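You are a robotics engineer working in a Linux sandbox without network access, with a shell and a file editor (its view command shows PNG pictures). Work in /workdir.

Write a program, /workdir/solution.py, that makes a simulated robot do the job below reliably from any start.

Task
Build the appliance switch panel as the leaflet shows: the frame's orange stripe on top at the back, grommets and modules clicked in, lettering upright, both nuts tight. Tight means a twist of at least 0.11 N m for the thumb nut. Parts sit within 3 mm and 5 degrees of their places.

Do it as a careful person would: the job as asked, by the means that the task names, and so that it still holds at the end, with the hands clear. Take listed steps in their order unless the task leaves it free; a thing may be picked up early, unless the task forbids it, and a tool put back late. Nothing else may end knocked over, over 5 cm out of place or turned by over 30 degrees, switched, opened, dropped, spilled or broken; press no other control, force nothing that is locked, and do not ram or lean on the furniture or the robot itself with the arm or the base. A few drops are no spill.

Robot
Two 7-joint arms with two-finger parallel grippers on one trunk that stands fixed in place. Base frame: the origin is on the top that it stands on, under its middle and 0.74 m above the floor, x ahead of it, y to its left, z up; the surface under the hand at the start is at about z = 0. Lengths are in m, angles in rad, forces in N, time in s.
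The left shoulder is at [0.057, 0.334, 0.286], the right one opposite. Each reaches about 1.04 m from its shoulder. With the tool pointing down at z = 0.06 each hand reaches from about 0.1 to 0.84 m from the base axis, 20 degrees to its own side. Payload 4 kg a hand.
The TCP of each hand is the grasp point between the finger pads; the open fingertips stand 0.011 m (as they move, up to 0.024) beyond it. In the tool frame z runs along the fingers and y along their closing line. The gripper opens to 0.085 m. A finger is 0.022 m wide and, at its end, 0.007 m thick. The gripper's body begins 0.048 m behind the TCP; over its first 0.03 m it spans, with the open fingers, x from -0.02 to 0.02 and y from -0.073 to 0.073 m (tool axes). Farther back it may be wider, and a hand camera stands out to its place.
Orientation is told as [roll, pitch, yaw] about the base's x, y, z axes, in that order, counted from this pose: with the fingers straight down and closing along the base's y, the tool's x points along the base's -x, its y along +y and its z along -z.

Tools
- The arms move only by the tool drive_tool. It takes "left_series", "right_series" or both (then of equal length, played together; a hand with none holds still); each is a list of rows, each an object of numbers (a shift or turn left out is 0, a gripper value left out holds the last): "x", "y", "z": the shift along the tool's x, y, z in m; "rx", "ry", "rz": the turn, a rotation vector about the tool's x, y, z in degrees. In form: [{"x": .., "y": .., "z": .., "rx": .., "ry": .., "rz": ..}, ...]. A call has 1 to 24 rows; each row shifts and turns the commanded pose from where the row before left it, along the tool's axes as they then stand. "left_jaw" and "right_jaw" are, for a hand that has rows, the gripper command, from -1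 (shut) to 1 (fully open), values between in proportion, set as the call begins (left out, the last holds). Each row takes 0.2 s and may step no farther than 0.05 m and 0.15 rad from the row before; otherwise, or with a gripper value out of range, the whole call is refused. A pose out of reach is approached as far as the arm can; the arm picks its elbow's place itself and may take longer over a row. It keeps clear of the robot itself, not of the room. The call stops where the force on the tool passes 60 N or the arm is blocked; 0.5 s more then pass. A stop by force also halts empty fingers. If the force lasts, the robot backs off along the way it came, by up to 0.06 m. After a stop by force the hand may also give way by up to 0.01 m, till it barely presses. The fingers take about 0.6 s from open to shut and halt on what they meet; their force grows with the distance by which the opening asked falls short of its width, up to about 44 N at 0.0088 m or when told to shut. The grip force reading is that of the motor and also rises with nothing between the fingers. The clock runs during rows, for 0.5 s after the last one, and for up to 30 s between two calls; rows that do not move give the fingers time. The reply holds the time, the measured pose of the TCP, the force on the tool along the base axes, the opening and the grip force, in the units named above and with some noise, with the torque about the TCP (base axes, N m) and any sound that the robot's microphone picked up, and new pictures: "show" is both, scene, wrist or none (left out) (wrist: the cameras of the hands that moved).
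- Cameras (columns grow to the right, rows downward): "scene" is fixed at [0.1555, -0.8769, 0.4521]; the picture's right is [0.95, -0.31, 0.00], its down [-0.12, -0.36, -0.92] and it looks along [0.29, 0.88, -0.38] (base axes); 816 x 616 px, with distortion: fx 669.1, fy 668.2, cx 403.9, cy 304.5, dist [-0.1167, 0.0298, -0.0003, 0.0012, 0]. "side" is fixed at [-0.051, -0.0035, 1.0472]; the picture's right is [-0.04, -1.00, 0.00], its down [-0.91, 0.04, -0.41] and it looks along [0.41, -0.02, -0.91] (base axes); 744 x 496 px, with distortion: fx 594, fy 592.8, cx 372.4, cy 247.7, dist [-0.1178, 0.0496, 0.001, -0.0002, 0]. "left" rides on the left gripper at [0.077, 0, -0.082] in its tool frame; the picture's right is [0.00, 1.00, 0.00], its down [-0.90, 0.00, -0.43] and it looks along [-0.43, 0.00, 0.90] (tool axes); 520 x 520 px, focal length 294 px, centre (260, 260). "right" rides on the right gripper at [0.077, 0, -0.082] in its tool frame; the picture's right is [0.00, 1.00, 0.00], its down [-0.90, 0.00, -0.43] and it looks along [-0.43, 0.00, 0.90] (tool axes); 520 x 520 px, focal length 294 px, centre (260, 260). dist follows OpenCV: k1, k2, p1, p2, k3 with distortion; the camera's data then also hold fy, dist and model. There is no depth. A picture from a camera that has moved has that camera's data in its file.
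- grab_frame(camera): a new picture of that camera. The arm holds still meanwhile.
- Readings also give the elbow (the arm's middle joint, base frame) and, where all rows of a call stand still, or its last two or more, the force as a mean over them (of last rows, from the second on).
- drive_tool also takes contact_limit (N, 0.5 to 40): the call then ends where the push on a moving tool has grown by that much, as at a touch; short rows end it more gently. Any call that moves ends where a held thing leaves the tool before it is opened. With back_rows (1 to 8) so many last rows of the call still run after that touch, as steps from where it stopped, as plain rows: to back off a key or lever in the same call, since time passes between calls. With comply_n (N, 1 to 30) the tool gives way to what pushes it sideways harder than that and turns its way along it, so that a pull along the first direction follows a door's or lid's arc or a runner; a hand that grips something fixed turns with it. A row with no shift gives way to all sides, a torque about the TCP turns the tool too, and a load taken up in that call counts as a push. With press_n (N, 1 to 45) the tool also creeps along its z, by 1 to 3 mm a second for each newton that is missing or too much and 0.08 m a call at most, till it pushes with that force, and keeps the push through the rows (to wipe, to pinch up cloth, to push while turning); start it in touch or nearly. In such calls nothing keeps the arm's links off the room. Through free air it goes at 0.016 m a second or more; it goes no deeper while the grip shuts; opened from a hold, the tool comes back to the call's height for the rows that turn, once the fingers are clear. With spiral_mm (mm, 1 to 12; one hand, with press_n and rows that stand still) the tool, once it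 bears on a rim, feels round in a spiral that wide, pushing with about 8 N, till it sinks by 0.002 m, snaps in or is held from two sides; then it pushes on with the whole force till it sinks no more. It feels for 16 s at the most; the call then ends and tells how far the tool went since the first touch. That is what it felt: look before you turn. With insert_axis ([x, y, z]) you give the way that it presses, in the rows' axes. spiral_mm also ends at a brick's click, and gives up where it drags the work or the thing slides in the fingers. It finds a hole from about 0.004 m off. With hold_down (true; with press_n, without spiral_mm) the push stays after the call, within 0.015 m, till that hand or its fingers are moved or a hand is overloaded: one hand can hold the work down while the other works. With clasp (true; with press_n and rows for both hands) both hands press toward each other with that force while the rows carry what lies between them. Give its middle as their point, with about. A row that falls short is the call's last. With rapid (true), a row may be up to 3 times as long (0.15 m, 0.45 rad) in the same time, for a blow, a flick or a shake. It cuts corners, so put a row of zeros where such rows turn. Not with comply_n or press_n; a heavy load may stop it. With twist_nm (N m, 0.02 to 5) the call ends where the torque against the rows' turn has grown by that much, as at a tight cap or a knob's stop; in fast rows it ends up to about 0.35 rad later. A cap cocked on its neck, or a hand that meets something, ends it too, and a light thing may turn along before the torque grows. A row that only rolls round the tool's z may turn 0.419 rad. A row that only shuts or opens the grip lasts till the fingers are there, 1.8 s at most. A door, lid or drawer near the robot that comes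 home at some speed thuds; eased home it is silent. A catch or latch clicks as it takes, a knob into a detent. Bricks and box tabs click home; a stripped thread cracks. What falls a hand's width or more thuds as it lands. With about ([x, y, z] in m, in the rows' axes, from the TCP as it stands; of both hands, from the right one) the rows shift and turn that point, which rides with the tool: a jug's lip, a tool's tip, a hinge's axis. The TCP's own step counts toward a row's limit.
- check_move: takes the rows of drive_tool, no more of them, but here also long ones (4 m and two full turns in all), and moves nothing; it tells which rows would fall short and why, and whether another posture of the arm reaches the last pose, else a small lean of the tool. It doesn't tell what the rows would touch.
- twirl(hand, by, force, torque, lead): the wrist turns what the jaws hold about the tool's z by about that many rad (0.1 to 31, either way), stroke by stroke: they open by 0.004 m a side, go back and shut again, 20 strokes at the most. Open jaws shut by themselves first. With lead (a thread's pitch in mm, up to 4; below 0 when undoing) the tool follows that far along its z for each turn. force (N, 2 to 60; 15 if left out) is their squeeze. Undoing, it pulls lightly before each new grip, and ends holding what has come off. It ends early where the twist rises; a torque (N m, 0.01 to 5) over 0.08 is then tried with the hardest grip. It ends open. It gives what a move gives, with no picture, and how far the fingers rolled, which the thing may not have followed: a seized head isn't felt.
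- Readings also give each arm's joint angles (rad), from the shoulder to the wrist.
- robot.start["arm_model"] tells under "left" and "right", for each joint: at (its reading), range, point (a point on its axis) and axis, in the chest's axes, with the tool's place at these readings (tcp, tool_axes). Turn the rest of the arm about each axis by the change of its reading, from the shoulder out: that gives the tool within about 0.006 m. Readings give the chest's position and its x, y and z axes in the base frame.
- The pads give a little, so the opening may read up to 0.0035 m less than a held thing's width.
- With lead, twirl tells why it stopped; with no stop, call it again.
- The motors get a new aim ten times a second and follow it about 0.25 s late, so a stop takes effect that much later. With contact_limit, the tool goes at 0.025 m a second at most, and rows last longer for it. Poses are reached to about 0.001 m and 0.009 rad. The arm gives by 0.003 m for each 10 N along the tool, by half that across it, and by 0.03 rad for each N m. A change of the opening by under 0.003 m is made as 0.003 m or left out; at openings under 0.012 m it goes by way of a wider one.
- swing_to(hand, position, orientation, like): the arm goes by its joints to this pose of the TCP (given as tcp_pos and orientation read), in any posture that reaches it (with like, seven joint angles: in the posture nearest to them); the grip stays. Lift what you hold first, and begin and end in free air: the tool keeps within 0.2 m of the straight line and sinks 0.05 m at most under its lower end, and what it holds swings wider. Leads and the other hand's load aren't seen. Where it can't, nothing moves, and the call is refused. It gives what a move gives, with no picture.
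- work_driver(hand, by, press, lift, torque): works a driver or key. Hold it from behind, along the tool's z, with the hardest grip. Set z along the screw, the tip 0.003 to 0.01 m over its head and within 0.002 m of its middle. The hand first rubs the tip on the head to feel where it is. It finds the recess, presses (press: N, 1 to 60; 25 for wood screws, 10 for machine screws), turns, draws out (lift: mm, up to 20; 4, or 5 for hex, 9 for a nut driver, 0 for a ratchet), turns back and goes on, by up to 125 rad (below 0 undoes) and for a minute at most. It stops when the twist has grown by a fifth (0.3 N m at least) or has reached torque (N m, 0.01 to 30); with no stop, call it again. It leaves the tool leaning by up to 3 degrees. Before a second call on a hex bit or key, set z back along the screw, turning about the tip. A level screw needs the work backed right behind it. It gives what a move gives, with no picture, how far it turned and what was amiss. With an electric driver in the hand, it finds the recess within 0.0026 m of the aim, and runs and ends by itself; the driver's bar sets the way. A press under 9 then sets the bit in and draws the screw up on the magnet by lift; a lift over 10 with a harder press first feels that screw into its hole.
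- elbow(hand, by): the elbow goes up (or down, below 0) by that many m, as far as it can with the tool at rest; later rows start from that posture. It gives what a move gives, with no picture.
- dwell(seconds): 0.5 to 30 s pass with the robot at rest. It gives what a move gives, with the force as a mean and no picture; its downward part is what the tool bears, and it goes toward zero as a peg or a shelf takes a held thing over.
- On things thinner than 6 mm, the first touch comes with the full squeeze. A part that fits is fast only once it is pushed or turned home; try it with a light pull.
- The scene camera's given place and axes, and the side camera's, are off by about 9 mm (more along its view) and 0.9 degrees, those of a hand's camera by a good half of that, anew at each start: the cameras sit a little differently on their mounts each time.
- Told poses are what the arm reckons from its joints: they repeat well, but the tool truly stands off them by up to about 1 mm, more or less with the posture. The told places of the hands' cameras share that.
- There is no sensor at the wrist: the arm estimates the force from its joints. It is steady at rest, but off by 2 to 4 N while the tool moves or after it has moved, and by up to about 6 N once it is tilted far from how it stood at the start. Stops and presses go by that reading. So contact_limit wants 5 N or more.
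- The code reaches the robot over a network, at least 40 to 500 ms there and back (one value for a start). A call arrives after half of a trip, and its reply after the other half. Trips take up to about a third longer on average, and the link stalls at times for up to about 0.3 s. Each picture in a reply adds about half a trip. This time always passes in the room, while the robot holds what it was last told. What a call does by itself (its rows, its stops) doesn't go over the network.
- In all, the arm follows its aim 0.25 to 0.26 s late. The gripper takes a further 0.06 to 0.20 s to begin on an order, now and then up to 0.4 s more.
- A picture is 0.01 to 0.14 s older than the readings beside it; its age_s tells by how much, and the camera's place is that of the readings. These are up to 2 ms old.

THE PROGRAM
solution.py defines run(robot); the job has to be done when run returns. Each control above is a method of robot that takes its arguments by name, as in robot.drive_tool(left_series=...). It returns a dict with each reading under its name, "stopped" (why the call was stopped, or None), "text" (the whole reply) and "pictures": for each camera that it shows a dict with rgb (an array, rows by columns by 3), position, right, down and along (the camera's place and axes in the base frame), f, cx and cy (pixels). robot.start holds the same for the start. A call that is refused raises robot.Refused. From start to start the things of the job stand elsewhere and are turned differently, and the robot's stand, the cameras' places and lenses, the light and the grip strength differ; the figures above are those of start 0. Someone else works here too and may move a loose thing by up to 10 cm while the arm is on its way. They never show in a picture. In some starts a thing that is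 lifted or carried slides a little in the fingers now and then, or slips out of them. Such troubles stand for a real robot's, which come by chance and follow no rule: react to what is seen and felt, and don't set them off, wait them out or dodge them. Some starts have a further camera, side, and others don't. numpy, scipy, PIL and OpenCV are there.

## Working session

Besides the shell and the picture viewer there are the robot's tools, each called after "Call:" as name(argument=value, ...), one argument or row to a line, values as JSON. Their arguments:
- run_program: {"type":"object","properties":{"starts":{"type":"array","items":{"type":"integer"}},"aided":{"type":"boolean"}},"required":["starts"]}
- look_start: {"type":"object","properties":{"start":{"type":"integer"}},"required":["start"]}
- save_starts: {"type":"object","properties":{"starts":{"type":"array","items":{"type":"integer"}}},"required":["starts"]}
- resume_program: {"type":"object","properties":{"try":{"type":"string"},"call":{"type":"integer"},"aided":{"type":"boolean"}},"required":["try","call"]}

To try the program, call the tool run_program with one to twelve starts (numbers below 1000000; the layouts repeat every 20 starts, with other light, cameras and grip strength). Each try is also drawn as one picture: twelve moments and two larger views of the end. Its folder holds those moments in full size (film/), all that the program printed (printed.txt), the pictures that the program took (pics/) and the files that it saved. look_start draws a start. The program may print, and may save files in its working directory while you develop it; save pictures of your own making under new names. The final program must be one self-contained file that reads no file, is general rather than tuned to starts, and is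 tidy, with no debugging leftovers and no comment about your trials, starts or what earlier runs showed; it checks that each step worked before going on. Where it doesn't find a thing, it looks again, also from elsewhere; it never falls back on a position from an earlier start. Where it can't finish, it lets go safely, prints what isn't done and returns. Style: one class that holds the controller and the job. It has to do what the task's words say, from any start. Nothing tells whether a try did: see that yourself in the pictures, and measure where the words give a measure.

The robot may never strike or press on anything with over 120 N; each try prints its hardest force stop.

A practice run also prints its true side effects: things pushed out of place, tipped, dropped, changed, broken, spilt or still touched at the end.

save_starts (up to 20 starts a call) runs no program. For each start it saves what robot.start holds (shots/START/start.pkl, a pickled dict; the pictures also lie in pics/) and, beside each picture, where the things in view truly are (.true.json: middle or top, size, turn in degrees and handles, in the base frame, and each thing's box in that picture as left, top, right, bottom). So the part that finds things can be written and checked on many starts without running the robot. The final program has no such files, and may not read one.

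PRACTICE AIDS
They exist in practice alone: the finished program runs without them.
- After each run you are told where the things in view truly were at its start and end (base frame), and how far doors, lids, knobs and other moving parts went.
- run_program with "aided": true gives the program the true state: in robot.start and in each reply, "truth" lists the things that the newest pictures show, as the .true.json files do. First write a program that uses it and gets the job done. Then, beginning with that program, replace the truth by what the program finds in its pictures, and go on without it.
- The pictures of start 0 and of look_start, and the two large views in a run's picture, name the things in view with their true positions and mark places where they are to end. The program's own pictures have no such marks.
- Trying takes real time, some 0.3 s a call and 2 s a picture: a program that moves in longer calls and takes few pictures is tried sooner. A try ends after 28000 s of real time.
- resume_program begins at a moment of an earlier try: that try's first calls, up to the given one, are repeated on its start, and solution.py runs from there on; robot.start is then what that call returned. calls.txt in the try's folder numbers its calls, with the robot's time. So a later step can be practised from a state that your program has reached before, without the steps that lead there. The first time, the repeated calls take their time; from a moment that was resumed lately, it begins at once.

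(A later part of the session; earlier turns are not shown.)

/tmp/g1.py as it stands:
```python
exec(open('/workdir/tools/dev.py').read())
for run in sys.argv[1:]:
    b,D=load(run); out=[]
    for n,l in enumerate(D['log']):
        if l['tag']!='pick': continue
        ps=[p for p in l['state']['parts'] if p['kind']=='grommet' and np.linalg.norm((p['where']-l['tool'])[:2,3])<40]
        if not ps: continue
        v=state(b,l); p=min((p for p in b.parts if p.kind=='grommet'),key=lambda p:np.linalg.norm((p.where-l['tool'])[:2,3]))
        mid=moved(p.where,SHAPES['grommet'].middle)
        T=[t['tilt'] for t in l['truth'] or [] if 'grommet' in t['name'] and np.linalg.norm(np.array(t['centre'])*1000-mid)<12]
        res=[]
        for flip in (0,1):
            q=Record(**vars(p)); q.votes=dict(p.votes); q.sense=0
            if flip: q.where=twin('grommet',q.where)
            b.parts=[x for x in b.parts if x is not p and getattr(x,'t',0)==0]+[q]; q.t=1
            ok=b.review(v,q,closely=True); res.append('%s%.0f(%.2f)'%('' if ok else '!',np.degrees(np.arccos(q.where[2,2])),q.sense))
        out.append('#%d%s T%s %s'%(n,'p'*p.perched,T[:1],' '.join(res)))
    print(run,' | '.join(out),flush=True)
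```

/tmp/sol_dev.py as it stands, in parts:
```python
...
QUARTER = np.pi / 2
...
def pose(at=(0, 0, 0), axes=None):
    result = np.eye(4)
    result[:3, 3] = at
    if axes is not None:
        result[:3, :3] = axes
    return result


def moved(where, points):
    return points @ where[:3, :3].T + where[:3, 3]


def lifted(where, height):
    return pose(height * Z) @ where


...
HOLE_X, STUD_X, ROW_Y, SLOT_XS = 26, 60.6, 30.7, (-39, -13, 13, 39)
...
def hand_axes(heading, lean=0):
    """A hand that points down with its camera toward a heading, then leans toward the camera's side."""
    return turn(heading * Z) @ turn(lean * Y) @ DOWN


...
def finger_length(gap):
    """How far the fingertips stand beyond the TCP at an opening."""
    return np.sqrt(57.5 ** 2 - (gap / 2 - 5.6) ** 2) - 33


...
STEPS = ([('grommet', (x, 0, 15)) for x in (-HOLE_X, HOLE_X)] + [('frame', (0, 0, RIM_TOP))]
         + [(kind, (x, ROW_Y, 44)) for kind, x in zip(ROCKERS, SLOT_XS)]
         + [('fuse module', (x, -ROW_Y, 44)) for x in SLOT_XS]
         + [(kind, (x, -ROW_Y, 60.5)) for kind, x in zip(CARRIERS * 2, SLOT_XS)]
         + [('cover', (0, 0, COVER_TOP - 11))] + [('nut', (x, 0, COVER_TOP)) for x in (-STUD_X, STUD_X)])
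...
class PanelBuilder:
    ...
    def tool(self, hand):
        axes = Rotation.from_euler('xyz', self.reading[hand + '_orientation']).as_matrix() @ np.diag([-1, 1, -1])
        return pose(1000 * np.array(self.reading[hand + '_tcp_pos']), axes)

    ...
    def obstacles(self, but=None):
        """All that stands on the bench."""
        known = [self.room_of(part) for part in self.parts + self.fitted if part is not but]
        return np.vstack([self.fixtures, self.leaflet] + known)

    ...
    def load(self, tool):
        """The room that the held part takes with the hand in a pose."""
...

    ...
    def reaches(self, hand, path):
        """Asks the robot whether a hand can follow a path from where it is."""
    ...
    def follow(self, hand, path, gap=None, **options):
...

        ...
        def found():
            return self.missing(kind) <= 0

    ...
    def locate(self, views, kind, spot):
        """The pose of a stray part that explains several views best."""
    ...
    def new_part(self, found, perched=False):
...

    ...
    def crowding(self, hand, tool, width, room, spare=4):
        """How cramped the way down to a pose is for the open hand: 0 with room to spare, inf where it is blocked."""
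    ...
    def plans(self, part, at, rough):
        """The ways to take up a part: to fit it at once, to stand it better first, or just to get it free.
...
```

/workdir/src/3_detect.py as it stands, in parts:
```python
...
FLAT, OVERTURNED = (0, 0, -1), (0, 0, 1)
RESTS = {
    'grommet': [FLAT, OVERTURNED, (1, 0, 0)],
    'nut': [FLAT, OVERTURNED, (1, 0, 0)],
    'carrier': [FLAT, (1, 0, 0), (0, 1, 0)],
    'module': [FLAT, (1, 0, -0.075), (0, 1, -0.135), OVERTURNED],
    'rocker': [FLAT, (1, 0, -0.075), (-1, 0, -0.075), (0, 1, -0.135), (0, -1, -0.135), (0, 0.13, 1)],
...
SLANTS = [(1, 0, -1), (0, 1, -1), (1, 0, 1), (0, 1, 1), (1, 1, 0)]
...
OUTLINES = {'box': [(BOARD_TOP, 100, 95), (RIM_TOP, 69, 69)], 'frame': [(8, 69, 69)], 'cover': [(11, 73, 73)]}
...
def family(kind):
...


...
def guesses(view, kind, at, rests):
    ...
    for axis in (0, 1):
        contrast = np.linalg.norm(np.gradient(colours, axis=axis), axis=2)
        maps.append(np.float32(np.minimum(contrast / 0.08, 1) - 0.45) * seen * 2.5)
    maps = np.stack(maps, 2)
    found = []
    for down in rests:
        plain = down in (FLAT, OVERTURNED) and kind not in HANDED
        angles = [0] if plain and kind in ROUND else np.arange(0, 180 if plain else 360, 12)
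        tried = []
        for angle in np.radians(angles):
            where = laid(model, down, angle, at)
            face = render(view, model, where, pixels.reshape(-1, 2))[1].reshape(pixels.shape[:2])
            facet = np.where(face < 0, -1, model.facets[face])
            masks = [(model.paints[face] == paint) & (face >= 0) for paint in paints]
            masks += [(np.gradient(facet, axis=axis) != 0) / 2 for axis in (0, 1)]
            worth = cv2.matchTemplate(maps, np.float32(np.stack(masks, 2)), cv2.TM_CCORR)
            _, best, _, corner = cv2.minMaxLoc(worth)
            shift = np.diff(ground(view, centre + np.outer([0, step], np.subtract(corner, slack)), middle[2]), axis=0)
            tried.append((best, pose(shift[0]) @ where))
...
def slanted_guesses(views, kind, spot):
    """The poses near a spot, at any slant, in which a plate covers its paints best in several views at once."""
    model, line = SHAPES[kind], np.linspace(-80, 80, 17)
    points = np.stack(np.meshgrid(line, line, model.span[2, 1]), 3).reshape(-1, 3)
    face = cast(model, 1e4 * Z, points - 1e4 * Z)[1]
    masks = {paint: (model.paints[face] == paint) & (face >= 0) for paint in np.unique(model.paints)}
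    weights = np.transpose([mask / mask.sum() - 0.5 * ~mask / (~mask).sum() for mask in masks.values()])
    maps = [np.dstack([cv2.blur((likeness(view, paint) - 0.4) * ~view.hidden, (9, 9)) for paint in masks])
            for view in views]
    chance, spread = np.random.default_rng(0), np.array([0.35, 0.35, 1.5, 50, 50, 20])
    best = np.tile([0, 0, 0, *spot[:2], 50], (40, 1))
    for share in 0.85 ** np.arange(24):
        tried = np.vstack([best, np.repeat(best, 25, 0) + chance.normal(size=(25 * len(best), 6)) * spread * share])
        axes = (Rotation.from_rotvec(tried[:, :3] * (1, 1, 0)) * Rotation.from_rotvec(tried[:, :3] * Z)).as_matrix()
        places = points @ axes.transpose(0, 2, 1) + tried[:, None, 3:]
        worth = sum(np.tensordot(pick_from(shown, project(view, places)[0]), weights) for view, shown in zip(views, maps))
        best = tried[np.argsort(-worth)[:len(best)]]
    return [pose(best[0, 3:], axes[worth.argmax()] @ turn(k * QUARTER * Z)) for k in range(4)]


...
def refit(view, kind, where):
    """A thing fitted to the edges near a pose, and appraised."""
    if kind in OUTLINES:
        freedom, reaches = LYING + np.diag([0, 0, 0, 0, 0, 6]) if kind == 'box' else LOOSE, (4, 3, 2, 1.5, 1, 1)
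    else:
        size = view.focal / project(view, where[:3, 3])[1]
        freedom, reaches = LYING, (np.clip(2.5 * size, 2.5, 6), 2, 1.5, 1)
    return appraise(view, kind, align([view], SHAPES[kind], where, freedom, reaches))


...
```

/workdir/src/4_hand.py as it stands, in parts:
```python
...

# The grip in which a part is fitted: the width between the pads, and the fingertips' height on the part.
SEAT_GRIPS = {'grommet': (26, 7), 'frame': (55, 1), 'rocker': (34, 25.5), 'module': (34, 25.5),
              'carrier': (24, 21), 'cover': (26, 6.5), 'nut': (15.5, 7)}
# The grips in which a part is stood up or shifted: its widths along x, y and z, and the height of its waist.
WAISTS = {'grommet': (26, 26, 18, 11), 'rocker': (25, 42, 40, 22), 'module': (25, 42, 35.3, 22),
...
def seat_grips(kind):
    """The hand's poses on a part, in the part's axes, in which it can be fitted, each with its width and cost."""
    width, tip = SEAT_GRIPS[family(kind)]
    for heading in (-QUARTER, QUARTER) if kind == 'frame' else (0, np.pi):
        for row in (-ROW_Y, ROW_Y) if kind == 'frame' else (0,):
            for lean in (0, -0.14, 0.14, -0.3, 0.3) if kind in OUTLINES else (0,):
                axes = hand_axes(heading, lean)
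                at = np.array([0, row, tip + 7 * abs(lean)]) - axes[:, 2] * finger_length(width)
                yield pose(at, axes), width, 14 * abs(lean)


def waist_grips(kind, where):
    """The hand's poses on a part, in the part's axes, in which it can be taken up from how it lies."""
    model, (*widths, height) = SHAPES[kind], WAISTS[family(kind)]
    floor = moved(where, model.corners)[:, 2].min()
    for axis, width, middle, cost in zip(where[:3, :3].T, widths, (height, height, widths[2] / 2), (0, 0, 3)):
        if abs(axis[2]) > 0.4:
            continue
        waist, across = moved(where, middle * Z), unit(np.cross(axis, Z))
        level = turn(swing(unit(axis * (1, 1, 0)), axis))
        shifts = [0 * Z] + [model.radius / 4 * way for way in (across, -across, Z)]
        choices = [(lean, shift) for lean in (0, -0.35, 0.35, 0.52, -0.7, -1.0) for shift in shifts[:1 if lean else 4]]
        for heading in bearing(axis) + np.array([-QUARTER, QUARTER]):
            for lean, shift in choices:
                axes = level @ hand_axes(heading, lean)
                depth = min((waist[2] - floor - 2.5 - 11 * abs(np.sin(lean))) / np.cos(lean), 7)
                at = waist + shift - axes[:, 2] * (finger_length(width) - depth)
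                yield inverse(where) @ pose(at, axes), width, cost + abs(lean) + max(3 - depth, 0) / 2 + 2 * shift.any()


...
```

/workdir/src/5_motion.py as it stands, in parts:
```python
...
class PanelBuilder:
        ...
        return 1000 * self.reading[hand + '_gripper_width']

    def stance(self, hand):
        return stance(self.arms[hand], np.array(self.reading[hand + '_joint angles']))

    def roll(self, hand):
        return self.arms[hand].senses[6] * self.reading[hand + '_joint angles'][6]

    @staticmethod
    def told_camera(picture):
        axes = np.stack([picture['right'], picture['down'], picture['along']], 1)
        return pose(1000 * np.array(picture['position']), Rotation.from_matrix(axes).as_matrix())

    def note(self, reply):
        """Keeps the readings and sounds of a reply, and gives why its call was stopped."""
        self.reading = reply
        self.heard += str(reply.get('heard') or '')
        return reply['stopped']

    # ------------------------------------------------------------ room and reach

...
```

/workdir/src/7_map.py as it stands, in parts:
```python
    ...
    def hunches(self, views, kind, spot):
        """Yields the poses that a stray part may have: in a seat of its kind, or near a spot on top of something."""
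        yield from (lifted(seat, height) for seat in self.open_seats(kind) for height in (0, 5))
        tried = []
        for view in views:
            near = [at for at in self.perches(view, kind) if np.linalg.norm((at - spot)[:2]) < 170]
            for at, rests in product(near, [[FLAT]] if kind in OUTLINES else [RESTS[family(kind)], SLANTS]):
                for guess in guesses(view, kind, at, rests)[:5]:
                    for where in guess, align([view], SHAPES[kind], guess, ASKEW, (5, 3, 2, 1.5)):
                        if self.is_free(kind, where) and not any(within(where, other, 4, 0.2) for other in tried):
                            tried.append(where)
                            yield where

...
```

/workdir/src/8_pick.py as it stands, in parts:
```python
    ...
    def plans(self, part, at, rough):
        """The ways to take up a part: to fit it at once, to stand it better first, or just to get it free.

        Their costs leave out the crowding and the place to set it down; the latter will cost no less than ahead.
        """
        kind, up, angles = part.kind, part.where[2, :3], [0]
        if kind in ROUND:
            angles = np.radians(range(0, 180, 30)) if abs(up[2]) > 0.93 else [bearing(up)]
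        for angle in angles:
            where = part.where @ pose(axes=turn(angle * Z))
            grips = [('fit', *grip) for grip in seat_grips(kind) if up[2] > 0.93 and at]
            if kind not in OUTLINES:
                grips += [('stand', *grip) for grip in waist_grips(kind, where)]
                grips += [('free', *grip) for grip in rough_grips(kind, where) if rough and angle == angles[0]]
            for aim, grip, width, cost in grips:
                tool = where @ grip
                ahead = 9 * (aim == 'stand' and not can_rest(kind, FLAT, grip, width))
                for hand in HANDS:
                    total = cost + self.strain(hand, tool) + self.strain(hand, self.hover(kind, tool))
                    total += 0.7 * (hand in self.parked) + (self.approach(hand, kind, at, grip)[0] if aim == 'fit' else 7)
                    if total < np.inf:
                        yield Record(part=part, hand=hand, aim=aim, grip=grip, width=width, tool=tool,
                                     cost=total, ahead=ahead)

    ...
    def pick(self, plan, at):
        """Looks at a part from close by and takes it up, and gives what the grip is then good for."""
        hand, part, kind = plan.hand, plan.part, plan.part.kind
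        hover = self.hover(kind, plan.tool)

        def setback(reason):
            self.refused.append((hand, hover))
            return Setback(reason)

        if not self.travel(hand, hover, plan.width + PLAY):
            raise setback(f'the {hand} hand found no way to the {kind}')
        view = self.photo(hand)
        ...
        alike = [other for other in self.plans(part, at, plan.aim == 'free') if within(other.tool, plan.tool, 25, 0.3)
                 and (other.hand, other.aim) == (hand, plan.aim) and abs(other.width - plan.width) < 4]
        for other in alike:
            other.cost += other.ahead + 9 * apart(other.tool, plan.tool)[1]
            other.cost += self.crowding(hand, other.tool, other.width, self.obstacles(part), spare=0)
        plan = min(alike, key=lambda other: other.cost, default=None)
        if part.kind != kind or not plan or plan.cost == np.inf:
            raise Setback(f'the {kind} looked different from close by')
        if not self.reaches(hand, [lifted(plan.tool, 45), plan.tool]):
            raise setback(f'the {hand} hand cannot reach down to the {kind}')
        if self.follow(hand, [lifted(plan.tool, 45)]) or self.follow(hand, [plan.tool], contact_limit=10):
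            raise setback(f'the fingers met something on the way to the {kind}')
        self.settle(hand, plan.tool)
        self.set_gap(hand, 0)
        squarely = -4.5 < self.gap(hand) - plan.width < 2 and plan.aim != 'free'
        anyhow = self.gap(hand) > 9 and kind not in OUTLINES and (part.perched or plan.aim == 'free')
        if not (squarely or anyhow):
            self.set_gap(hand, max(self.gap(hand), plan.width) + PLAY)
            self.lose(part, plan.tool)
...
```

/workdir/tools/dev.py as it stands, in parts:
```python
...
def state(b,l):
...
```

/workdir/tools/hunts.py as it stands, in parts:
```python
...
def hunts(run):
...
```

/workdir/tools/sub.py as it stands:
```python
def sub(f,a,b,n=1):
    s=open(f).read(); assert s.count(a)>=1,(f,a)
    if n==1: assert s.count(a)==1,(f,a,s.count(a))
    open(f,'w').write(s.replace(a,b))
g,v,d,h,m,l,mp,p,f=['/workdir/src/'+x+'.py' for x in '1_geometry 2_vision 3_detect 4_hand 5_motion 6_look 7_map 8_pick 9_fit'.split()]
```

```bash
cd /workdir; export OMP_NUM_THREADS=1; grep -n "SEAT_GRIPS\|self.hover\|lifted(plan.tool" src/*.py tools/*.py | cut -c1-150; cat > /tmp/e5.py <<'EOF'
exec(open('/workdir/tools/sub.py').read())
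sub(d,"np.meshgrid(line, line, model.span[2, 1]), 3).reshape(-1, 3)\n    face","np.meshgrid(line, line, model.span[2, 1] - 3), 3).reshape(-1, 3)\n    face")
sub(h,'''# The grip in which a part is fitted: the width between the pads, and the fingertips' height on the part.
SEAT_GRIPS = {'grommet': (26, 7), 'frame': (55, 1), 'rocker': (34, 25.5), 'module': (34, 25.5),
              'carrier': (24, 21), 'cover': (26, 6.5), 'nut': (15.5, 7)}
''','''# The grips in which a part is fitted: the fingertips' place on it, the hand's heading and the width between the pads.
SEAT_GRIPS = {
    'grommet': [((0, 0, 7), 0, 26)],
    'frame': [((0, y, 1), -QUARTER, 55) for y in (-ROW_Y, ROW_Y)],
    'rocker': [((0, 0, 25.5), 0, 34)],
    'module': [((0, 0, 25.5), 0, 34)],
    'carrier': [((0, 0, 21), 0, 24)],
    'cover': [((0, 0, 6.5), 0, 26)] + [((x, y, 6.5), 0, 22.5) for x in (-30, 0, 30) for y in (-61.5, 61.5)]
    + [((x, y, 6.5), QUARTER, 20) for x in (-62.8, 62.8) for y in (-ROW_Y, ROW_Y)],
    'nut': [((0, 0, 7), 0, 15.5)],
}
''')
s=open(h).read(); i=s.index('    width, tip = SEAT_GRIPS'); j=s.index('def waist_grips')
s=s[:i]+'''    leans = (0, -0.14, 0.14, -0.3, 0.3) if kind in OUTLINES else (0,)
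    for spin, (tips, heading, width), lean in product((0, np.pi), SEAT_GRIPS[family(kind)], leans):
        axes = hand_axes(heading + spin, lean)
        at_edge = np.hypot(*tips[:2]) > 60
        yield pose(tips + 7 * abs(lean) * Z - axes[:, 2] * finger_length(width), axes), width, 14 * abs(lean) + 20 * at_edge


'''+s[j:]
open(h,'w').write(s)
sub(p,'''    @staticmethod
    def hover(kind, tool):
        """The pose over a grip from which the part is looked at."""
        return lifted(tool, 110 if kind in OUTLINES else 75)
''','''    @staticmethod
    def hover(part, tool, share=1):
        """The pose over a grip from which the part is looked at, or one a share of the way up to it."""
        return pose(share * (110 * part.where[:3, 2] if part.kind in OUTLINES else 75 * Z)) @ tool
''')
sub(p,"self.hover(kind, tool)","self.hover(part, tool)")
sub(p,"hover = self.hover(kind, plan.tool)","hover = self.hover(part, plan.tool)")
sub(p,"if up[2] > 0.93 and at]","if up[2] > (0.6 if kind in OUTLINES else 0.93) and at]")
sub(p,'''        if not self.reaches(hand, [lifted(plan.tool, 45), plan.tool]):''','''        near = self.hover(part, plan.tool, 0.6)
        if not self.reaches(hand, [near, plan.tool]):''')
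sub(p,"self.follow(hand, [lifted(plan.tool, 45)]) or","self.follow(hand, [near]) or")
sub(mp,'''        tried = []
        for view in views:
''','''        if kind in OUTLINES:
            yield from slanted_guesses(views, kind, spot)
            return
        tried = []
        for view in views:
''')
sub(mp,"[[FLAT]] if kind in OUTLINES else [RESTS[family(kind)], SLANTS]","(RESTS[family(kind)], SLANTS)")
EOF
python3 /tmp/e5.py; cat > /tmp/p5.py <<'EOF'
exec(open('/workdir/tools/hunts.py').read().split("if __name__")[0])
for run,i0 in (('24',105),('28',83),('30',111),('35',345),('38',30),('26',358),('27',120),('31',238),('32',313),('22',325)):
    run='026_start'+run; b,D=load(run)
    kind,spot,i,j=[h for h in hunts(run) if h[2]==i0][0]
    views=[state(b,D['log'][n]) for n in range(i,j+1)]; b.held=None; b.reading={**D['calls'][-1][3]} if 'left_tcp_pos' in D['calls'][-1][3] else b.reading
    s=b.locate(views,kind,spot); part=b.new_part(s.found[0],True); at=dict(STEPS)[kind]; t0=time.process_time()
    P=[]
    for plan in b.plans(part,at,False):
        c=b.crowding(plan.hand,plan.tool,plan.width,b.obstacles(part))
        if c<np.inf: P.append((plan.cost+c,c,plan.hand,plan.width,moved(plan.grip,finger_length(plan.width)*Z).round(),round(-plan.grip[2,2],2),round(-plan.tool[2,2],2)))
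    P.sort(key=lambda p:p[0]); print(run,kind,'%.2f'%s.score,len(P),'cpu %.0f'%(time.process_time()-t0))
    for q in P[:2]: print('    %.1f crowd %.1f'%q[:2],*q[2:])
EOF
python3 /tmp/p5.py
```

```text
src/4_hand.py:180:SEAT_GRIPS = {'grommet': (26, 7), 'frame': (55, 1), 'rocker': (34, 25.5), 'module': (34, 25.5),
src/4_hand.py:195:    width, tip = SEAT_GRIPS[family(kind)]
src/8_pick.py:45:                    total = cost + self.strain(hand, tool) + self.strain(hand, self.hover(kind, tool))
src/8_pick.py:139:        hover = self.hover(kind, plan.tool)
src/8_pick.py:161:        if not self.reaches(hand, [lifted(plan.tool, 45), plan.tool]):
src/8_pick.py:163:        if self.follow(hand, [lifted(plan.tool, 45)]) or self.follow(hand, [plan.tool], contact_limit=10):
026_start24 cover 0.63 52 cpu 0
    3.2 crowd 1.1 left 26 [0. 0. 6.] 1.0 0.81
    3.2 crowd 1.1 left 26 [0. 0. 6.] 1.0 0.81
026_start28 cover 0.60 39 cpu 0
    2.6 crowd 1.8 left 26 [0. 0. 6.] 1.0 0.72
    3.7 crowd 1.1 left 26 [0. 0. 7.] 0.99 0.62
026_start30 cover 0.62 89 cpu 0
    0.0 crowd 0.0 right 26 [0. 0. 6.] 1.0 0.8
    0.0 crowd 0.0 right 26 [0. 0. 6.] 1.0 0.8
026_start35 cover 0.68 87 cpu 0
    2.8 crowd 0.0 right 26 [0. 0. 6.] 1.0 0.82
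    2.8 crowd 0.0 right 26 [0. 0. 6.] 1.0 0.82
026_start38 frame 0.51 36 cpu 0
    0.0 crowd 0.0 left 55 [  0. -31.   1.] 1.0 0.94
    0.2 crowd 0.0 left 55 [  0. -31.   1.] 1.0 0.94
026_start26 cover 0.64 100 cpu 0
    20.1 crowd 0.1 right 22.5 [30. 62.  6.] 1.0 0.96
    20.1 crowd 0.1 right 22.5 [ 0. 62.  6.] 1.0 0.96
026_start27 cover 0.67 196 cpu 0
    20.0 crowd 0.0 right 22.5 [ 30. -62.   6.] 1.0 0.98
    20.0 crowd 0.0 right 22.5 [ 30. -62.   6.] 1.0 0.98
026_start31 cover 0.65 124 cpu 0
    20.0 crowd 0.0 left 20 [ 63. -31.   6.] 1.0 0.99
    20.3 crowd 0.0 left 20 [ 63. -31.   6.] 1.0 0.99
026_start32 cover 0.61 124 cpu 0
    21.4 crowd 1.4 left 22.5 [-30.  62.   6.] 1.0 0.99
    21.4 crowd 1.4 left 22.5 [-30.  62.   6.] 1.0 0.99
026_start22 cover 0.58 168 cpu 0
    0.2 crowd 0.0 right 26 [0. 0. 6.] 1.0 0.95
    0.2 crowd 0.0 right 26 [0. 0. 6.] 1.0 0.95
```

```bash
cd /workdir; export OMP_NUM_THREADS=1; sed -i "s/    'grommet': \[FLAT, OVERTURNED, (1, 0, 0)\],/    'grommet': [FLAT, OVERTURNED, (1, 0, 0), (1, 0, -1)],/" src/3_detect.py; sed -i 's/for flip in (0,1):/for flip in (0,):/; s/if not ps: continue/if not ps or ps[0]["perched"]: continue/' /tmp/g1.py; python3 /tmp/g1.py $(ls -d runs/026_* runs/025_* | xargs -n1 basename) 2>&1 | sed 's/T\[180\] 180([0-9.]*)/o/g; s/T\[0\?\] [01]([0-9.]*)/u/g; s/#[0-9]* \([ou]\)/\1/g' | cut -c1-400
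```

```text
025_start13 u | u
025_start15 u | u
025_start16 u | u
025_start17 u | u
025_start18 u | u
025_start19 u | u
025_start2 u | u
025_start20 u | u | #20 T[] !1(0.00) | u
025_start21 u | u
025_start23 u | u
025_start5 u | u | u
025_start9 u | u
026_start22 u | u | o | o | o | o | o | o | o | o | o | #199 T[17] 0(0.01)
026_start24 u | u | u | #24 T[90] 90(0.00) | u
026_start26 u | o | o | o | o | o | o | u | o | o | o | o | o | o | o | o | o
026_start27 u | u
026_start28 u | u
026_start30 u | u
026_start31 u | o | o | o | o | o | o | u | o | #130 T[48] 0(0.03)
026_start32 u | u | o | o | o | o | o | o | o | o | #105 T[180] 0(0.00) | o | o | o | o | o | o | o | o | o | o | o | o | o
026_start34 u | o | o | o | o | o | o | o | o | o | u | o | u
026_start35 u | u | o | o | o | o
026_start36 u | u
026_start38 u | u
```

```bash
cd /workdir; export OMP_NUM_THREADS=1; sed -i "s/    'grommet': \[FLAT, OVERTURNED, (1, 0, 0), (1, 0, -1)\],/    'grommet': [FLAT, OVERTURNED, (1, 0, 0)],/" src/3_detect.py; cat tools/debug.py tools/drops.py > /tmp/extra.py; echo "CHANCE = {'grommet': 0.8, 'frame': 0.9, 'rocker': 0.0, 'module': 0.0, 'carrier': 0.05, 'cover': 1.0, 'nut': 0.3}" >> /tmp/extra.py; tools/mk.sh /tmp/extra.py; python3 -m pyflakes solution.py | head; timeout 500 python3 tools/sim.py 0.3 0 025_start19 | tail -5
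```

```text
  755 no route right [290. 195.  98.] [ 0.  0. -1.] [ 1.7  0.8 -0.2  1.7  0.8  0.7  1.3] [ 45. 206.  34.] arm@5/18 arm@5/59
  755 no route right [290. 195.  98.] [ 0.  0. -1.] [ 1.7  0.8 -0.2  1.7  0.8  0.7  1.3] [ 45. 206.  34.] arm@5/44 q7@11/19
Trying again, since the nut cannot be fitted in this grip.
The panel is built.
   fitted 18 t 879 picks 30 {'calls': 389, 'rows': 1735, 'elbow': 0, 'swing': 36, 'short': 0} cpu 16
python3.13: No module named pyflakes
```

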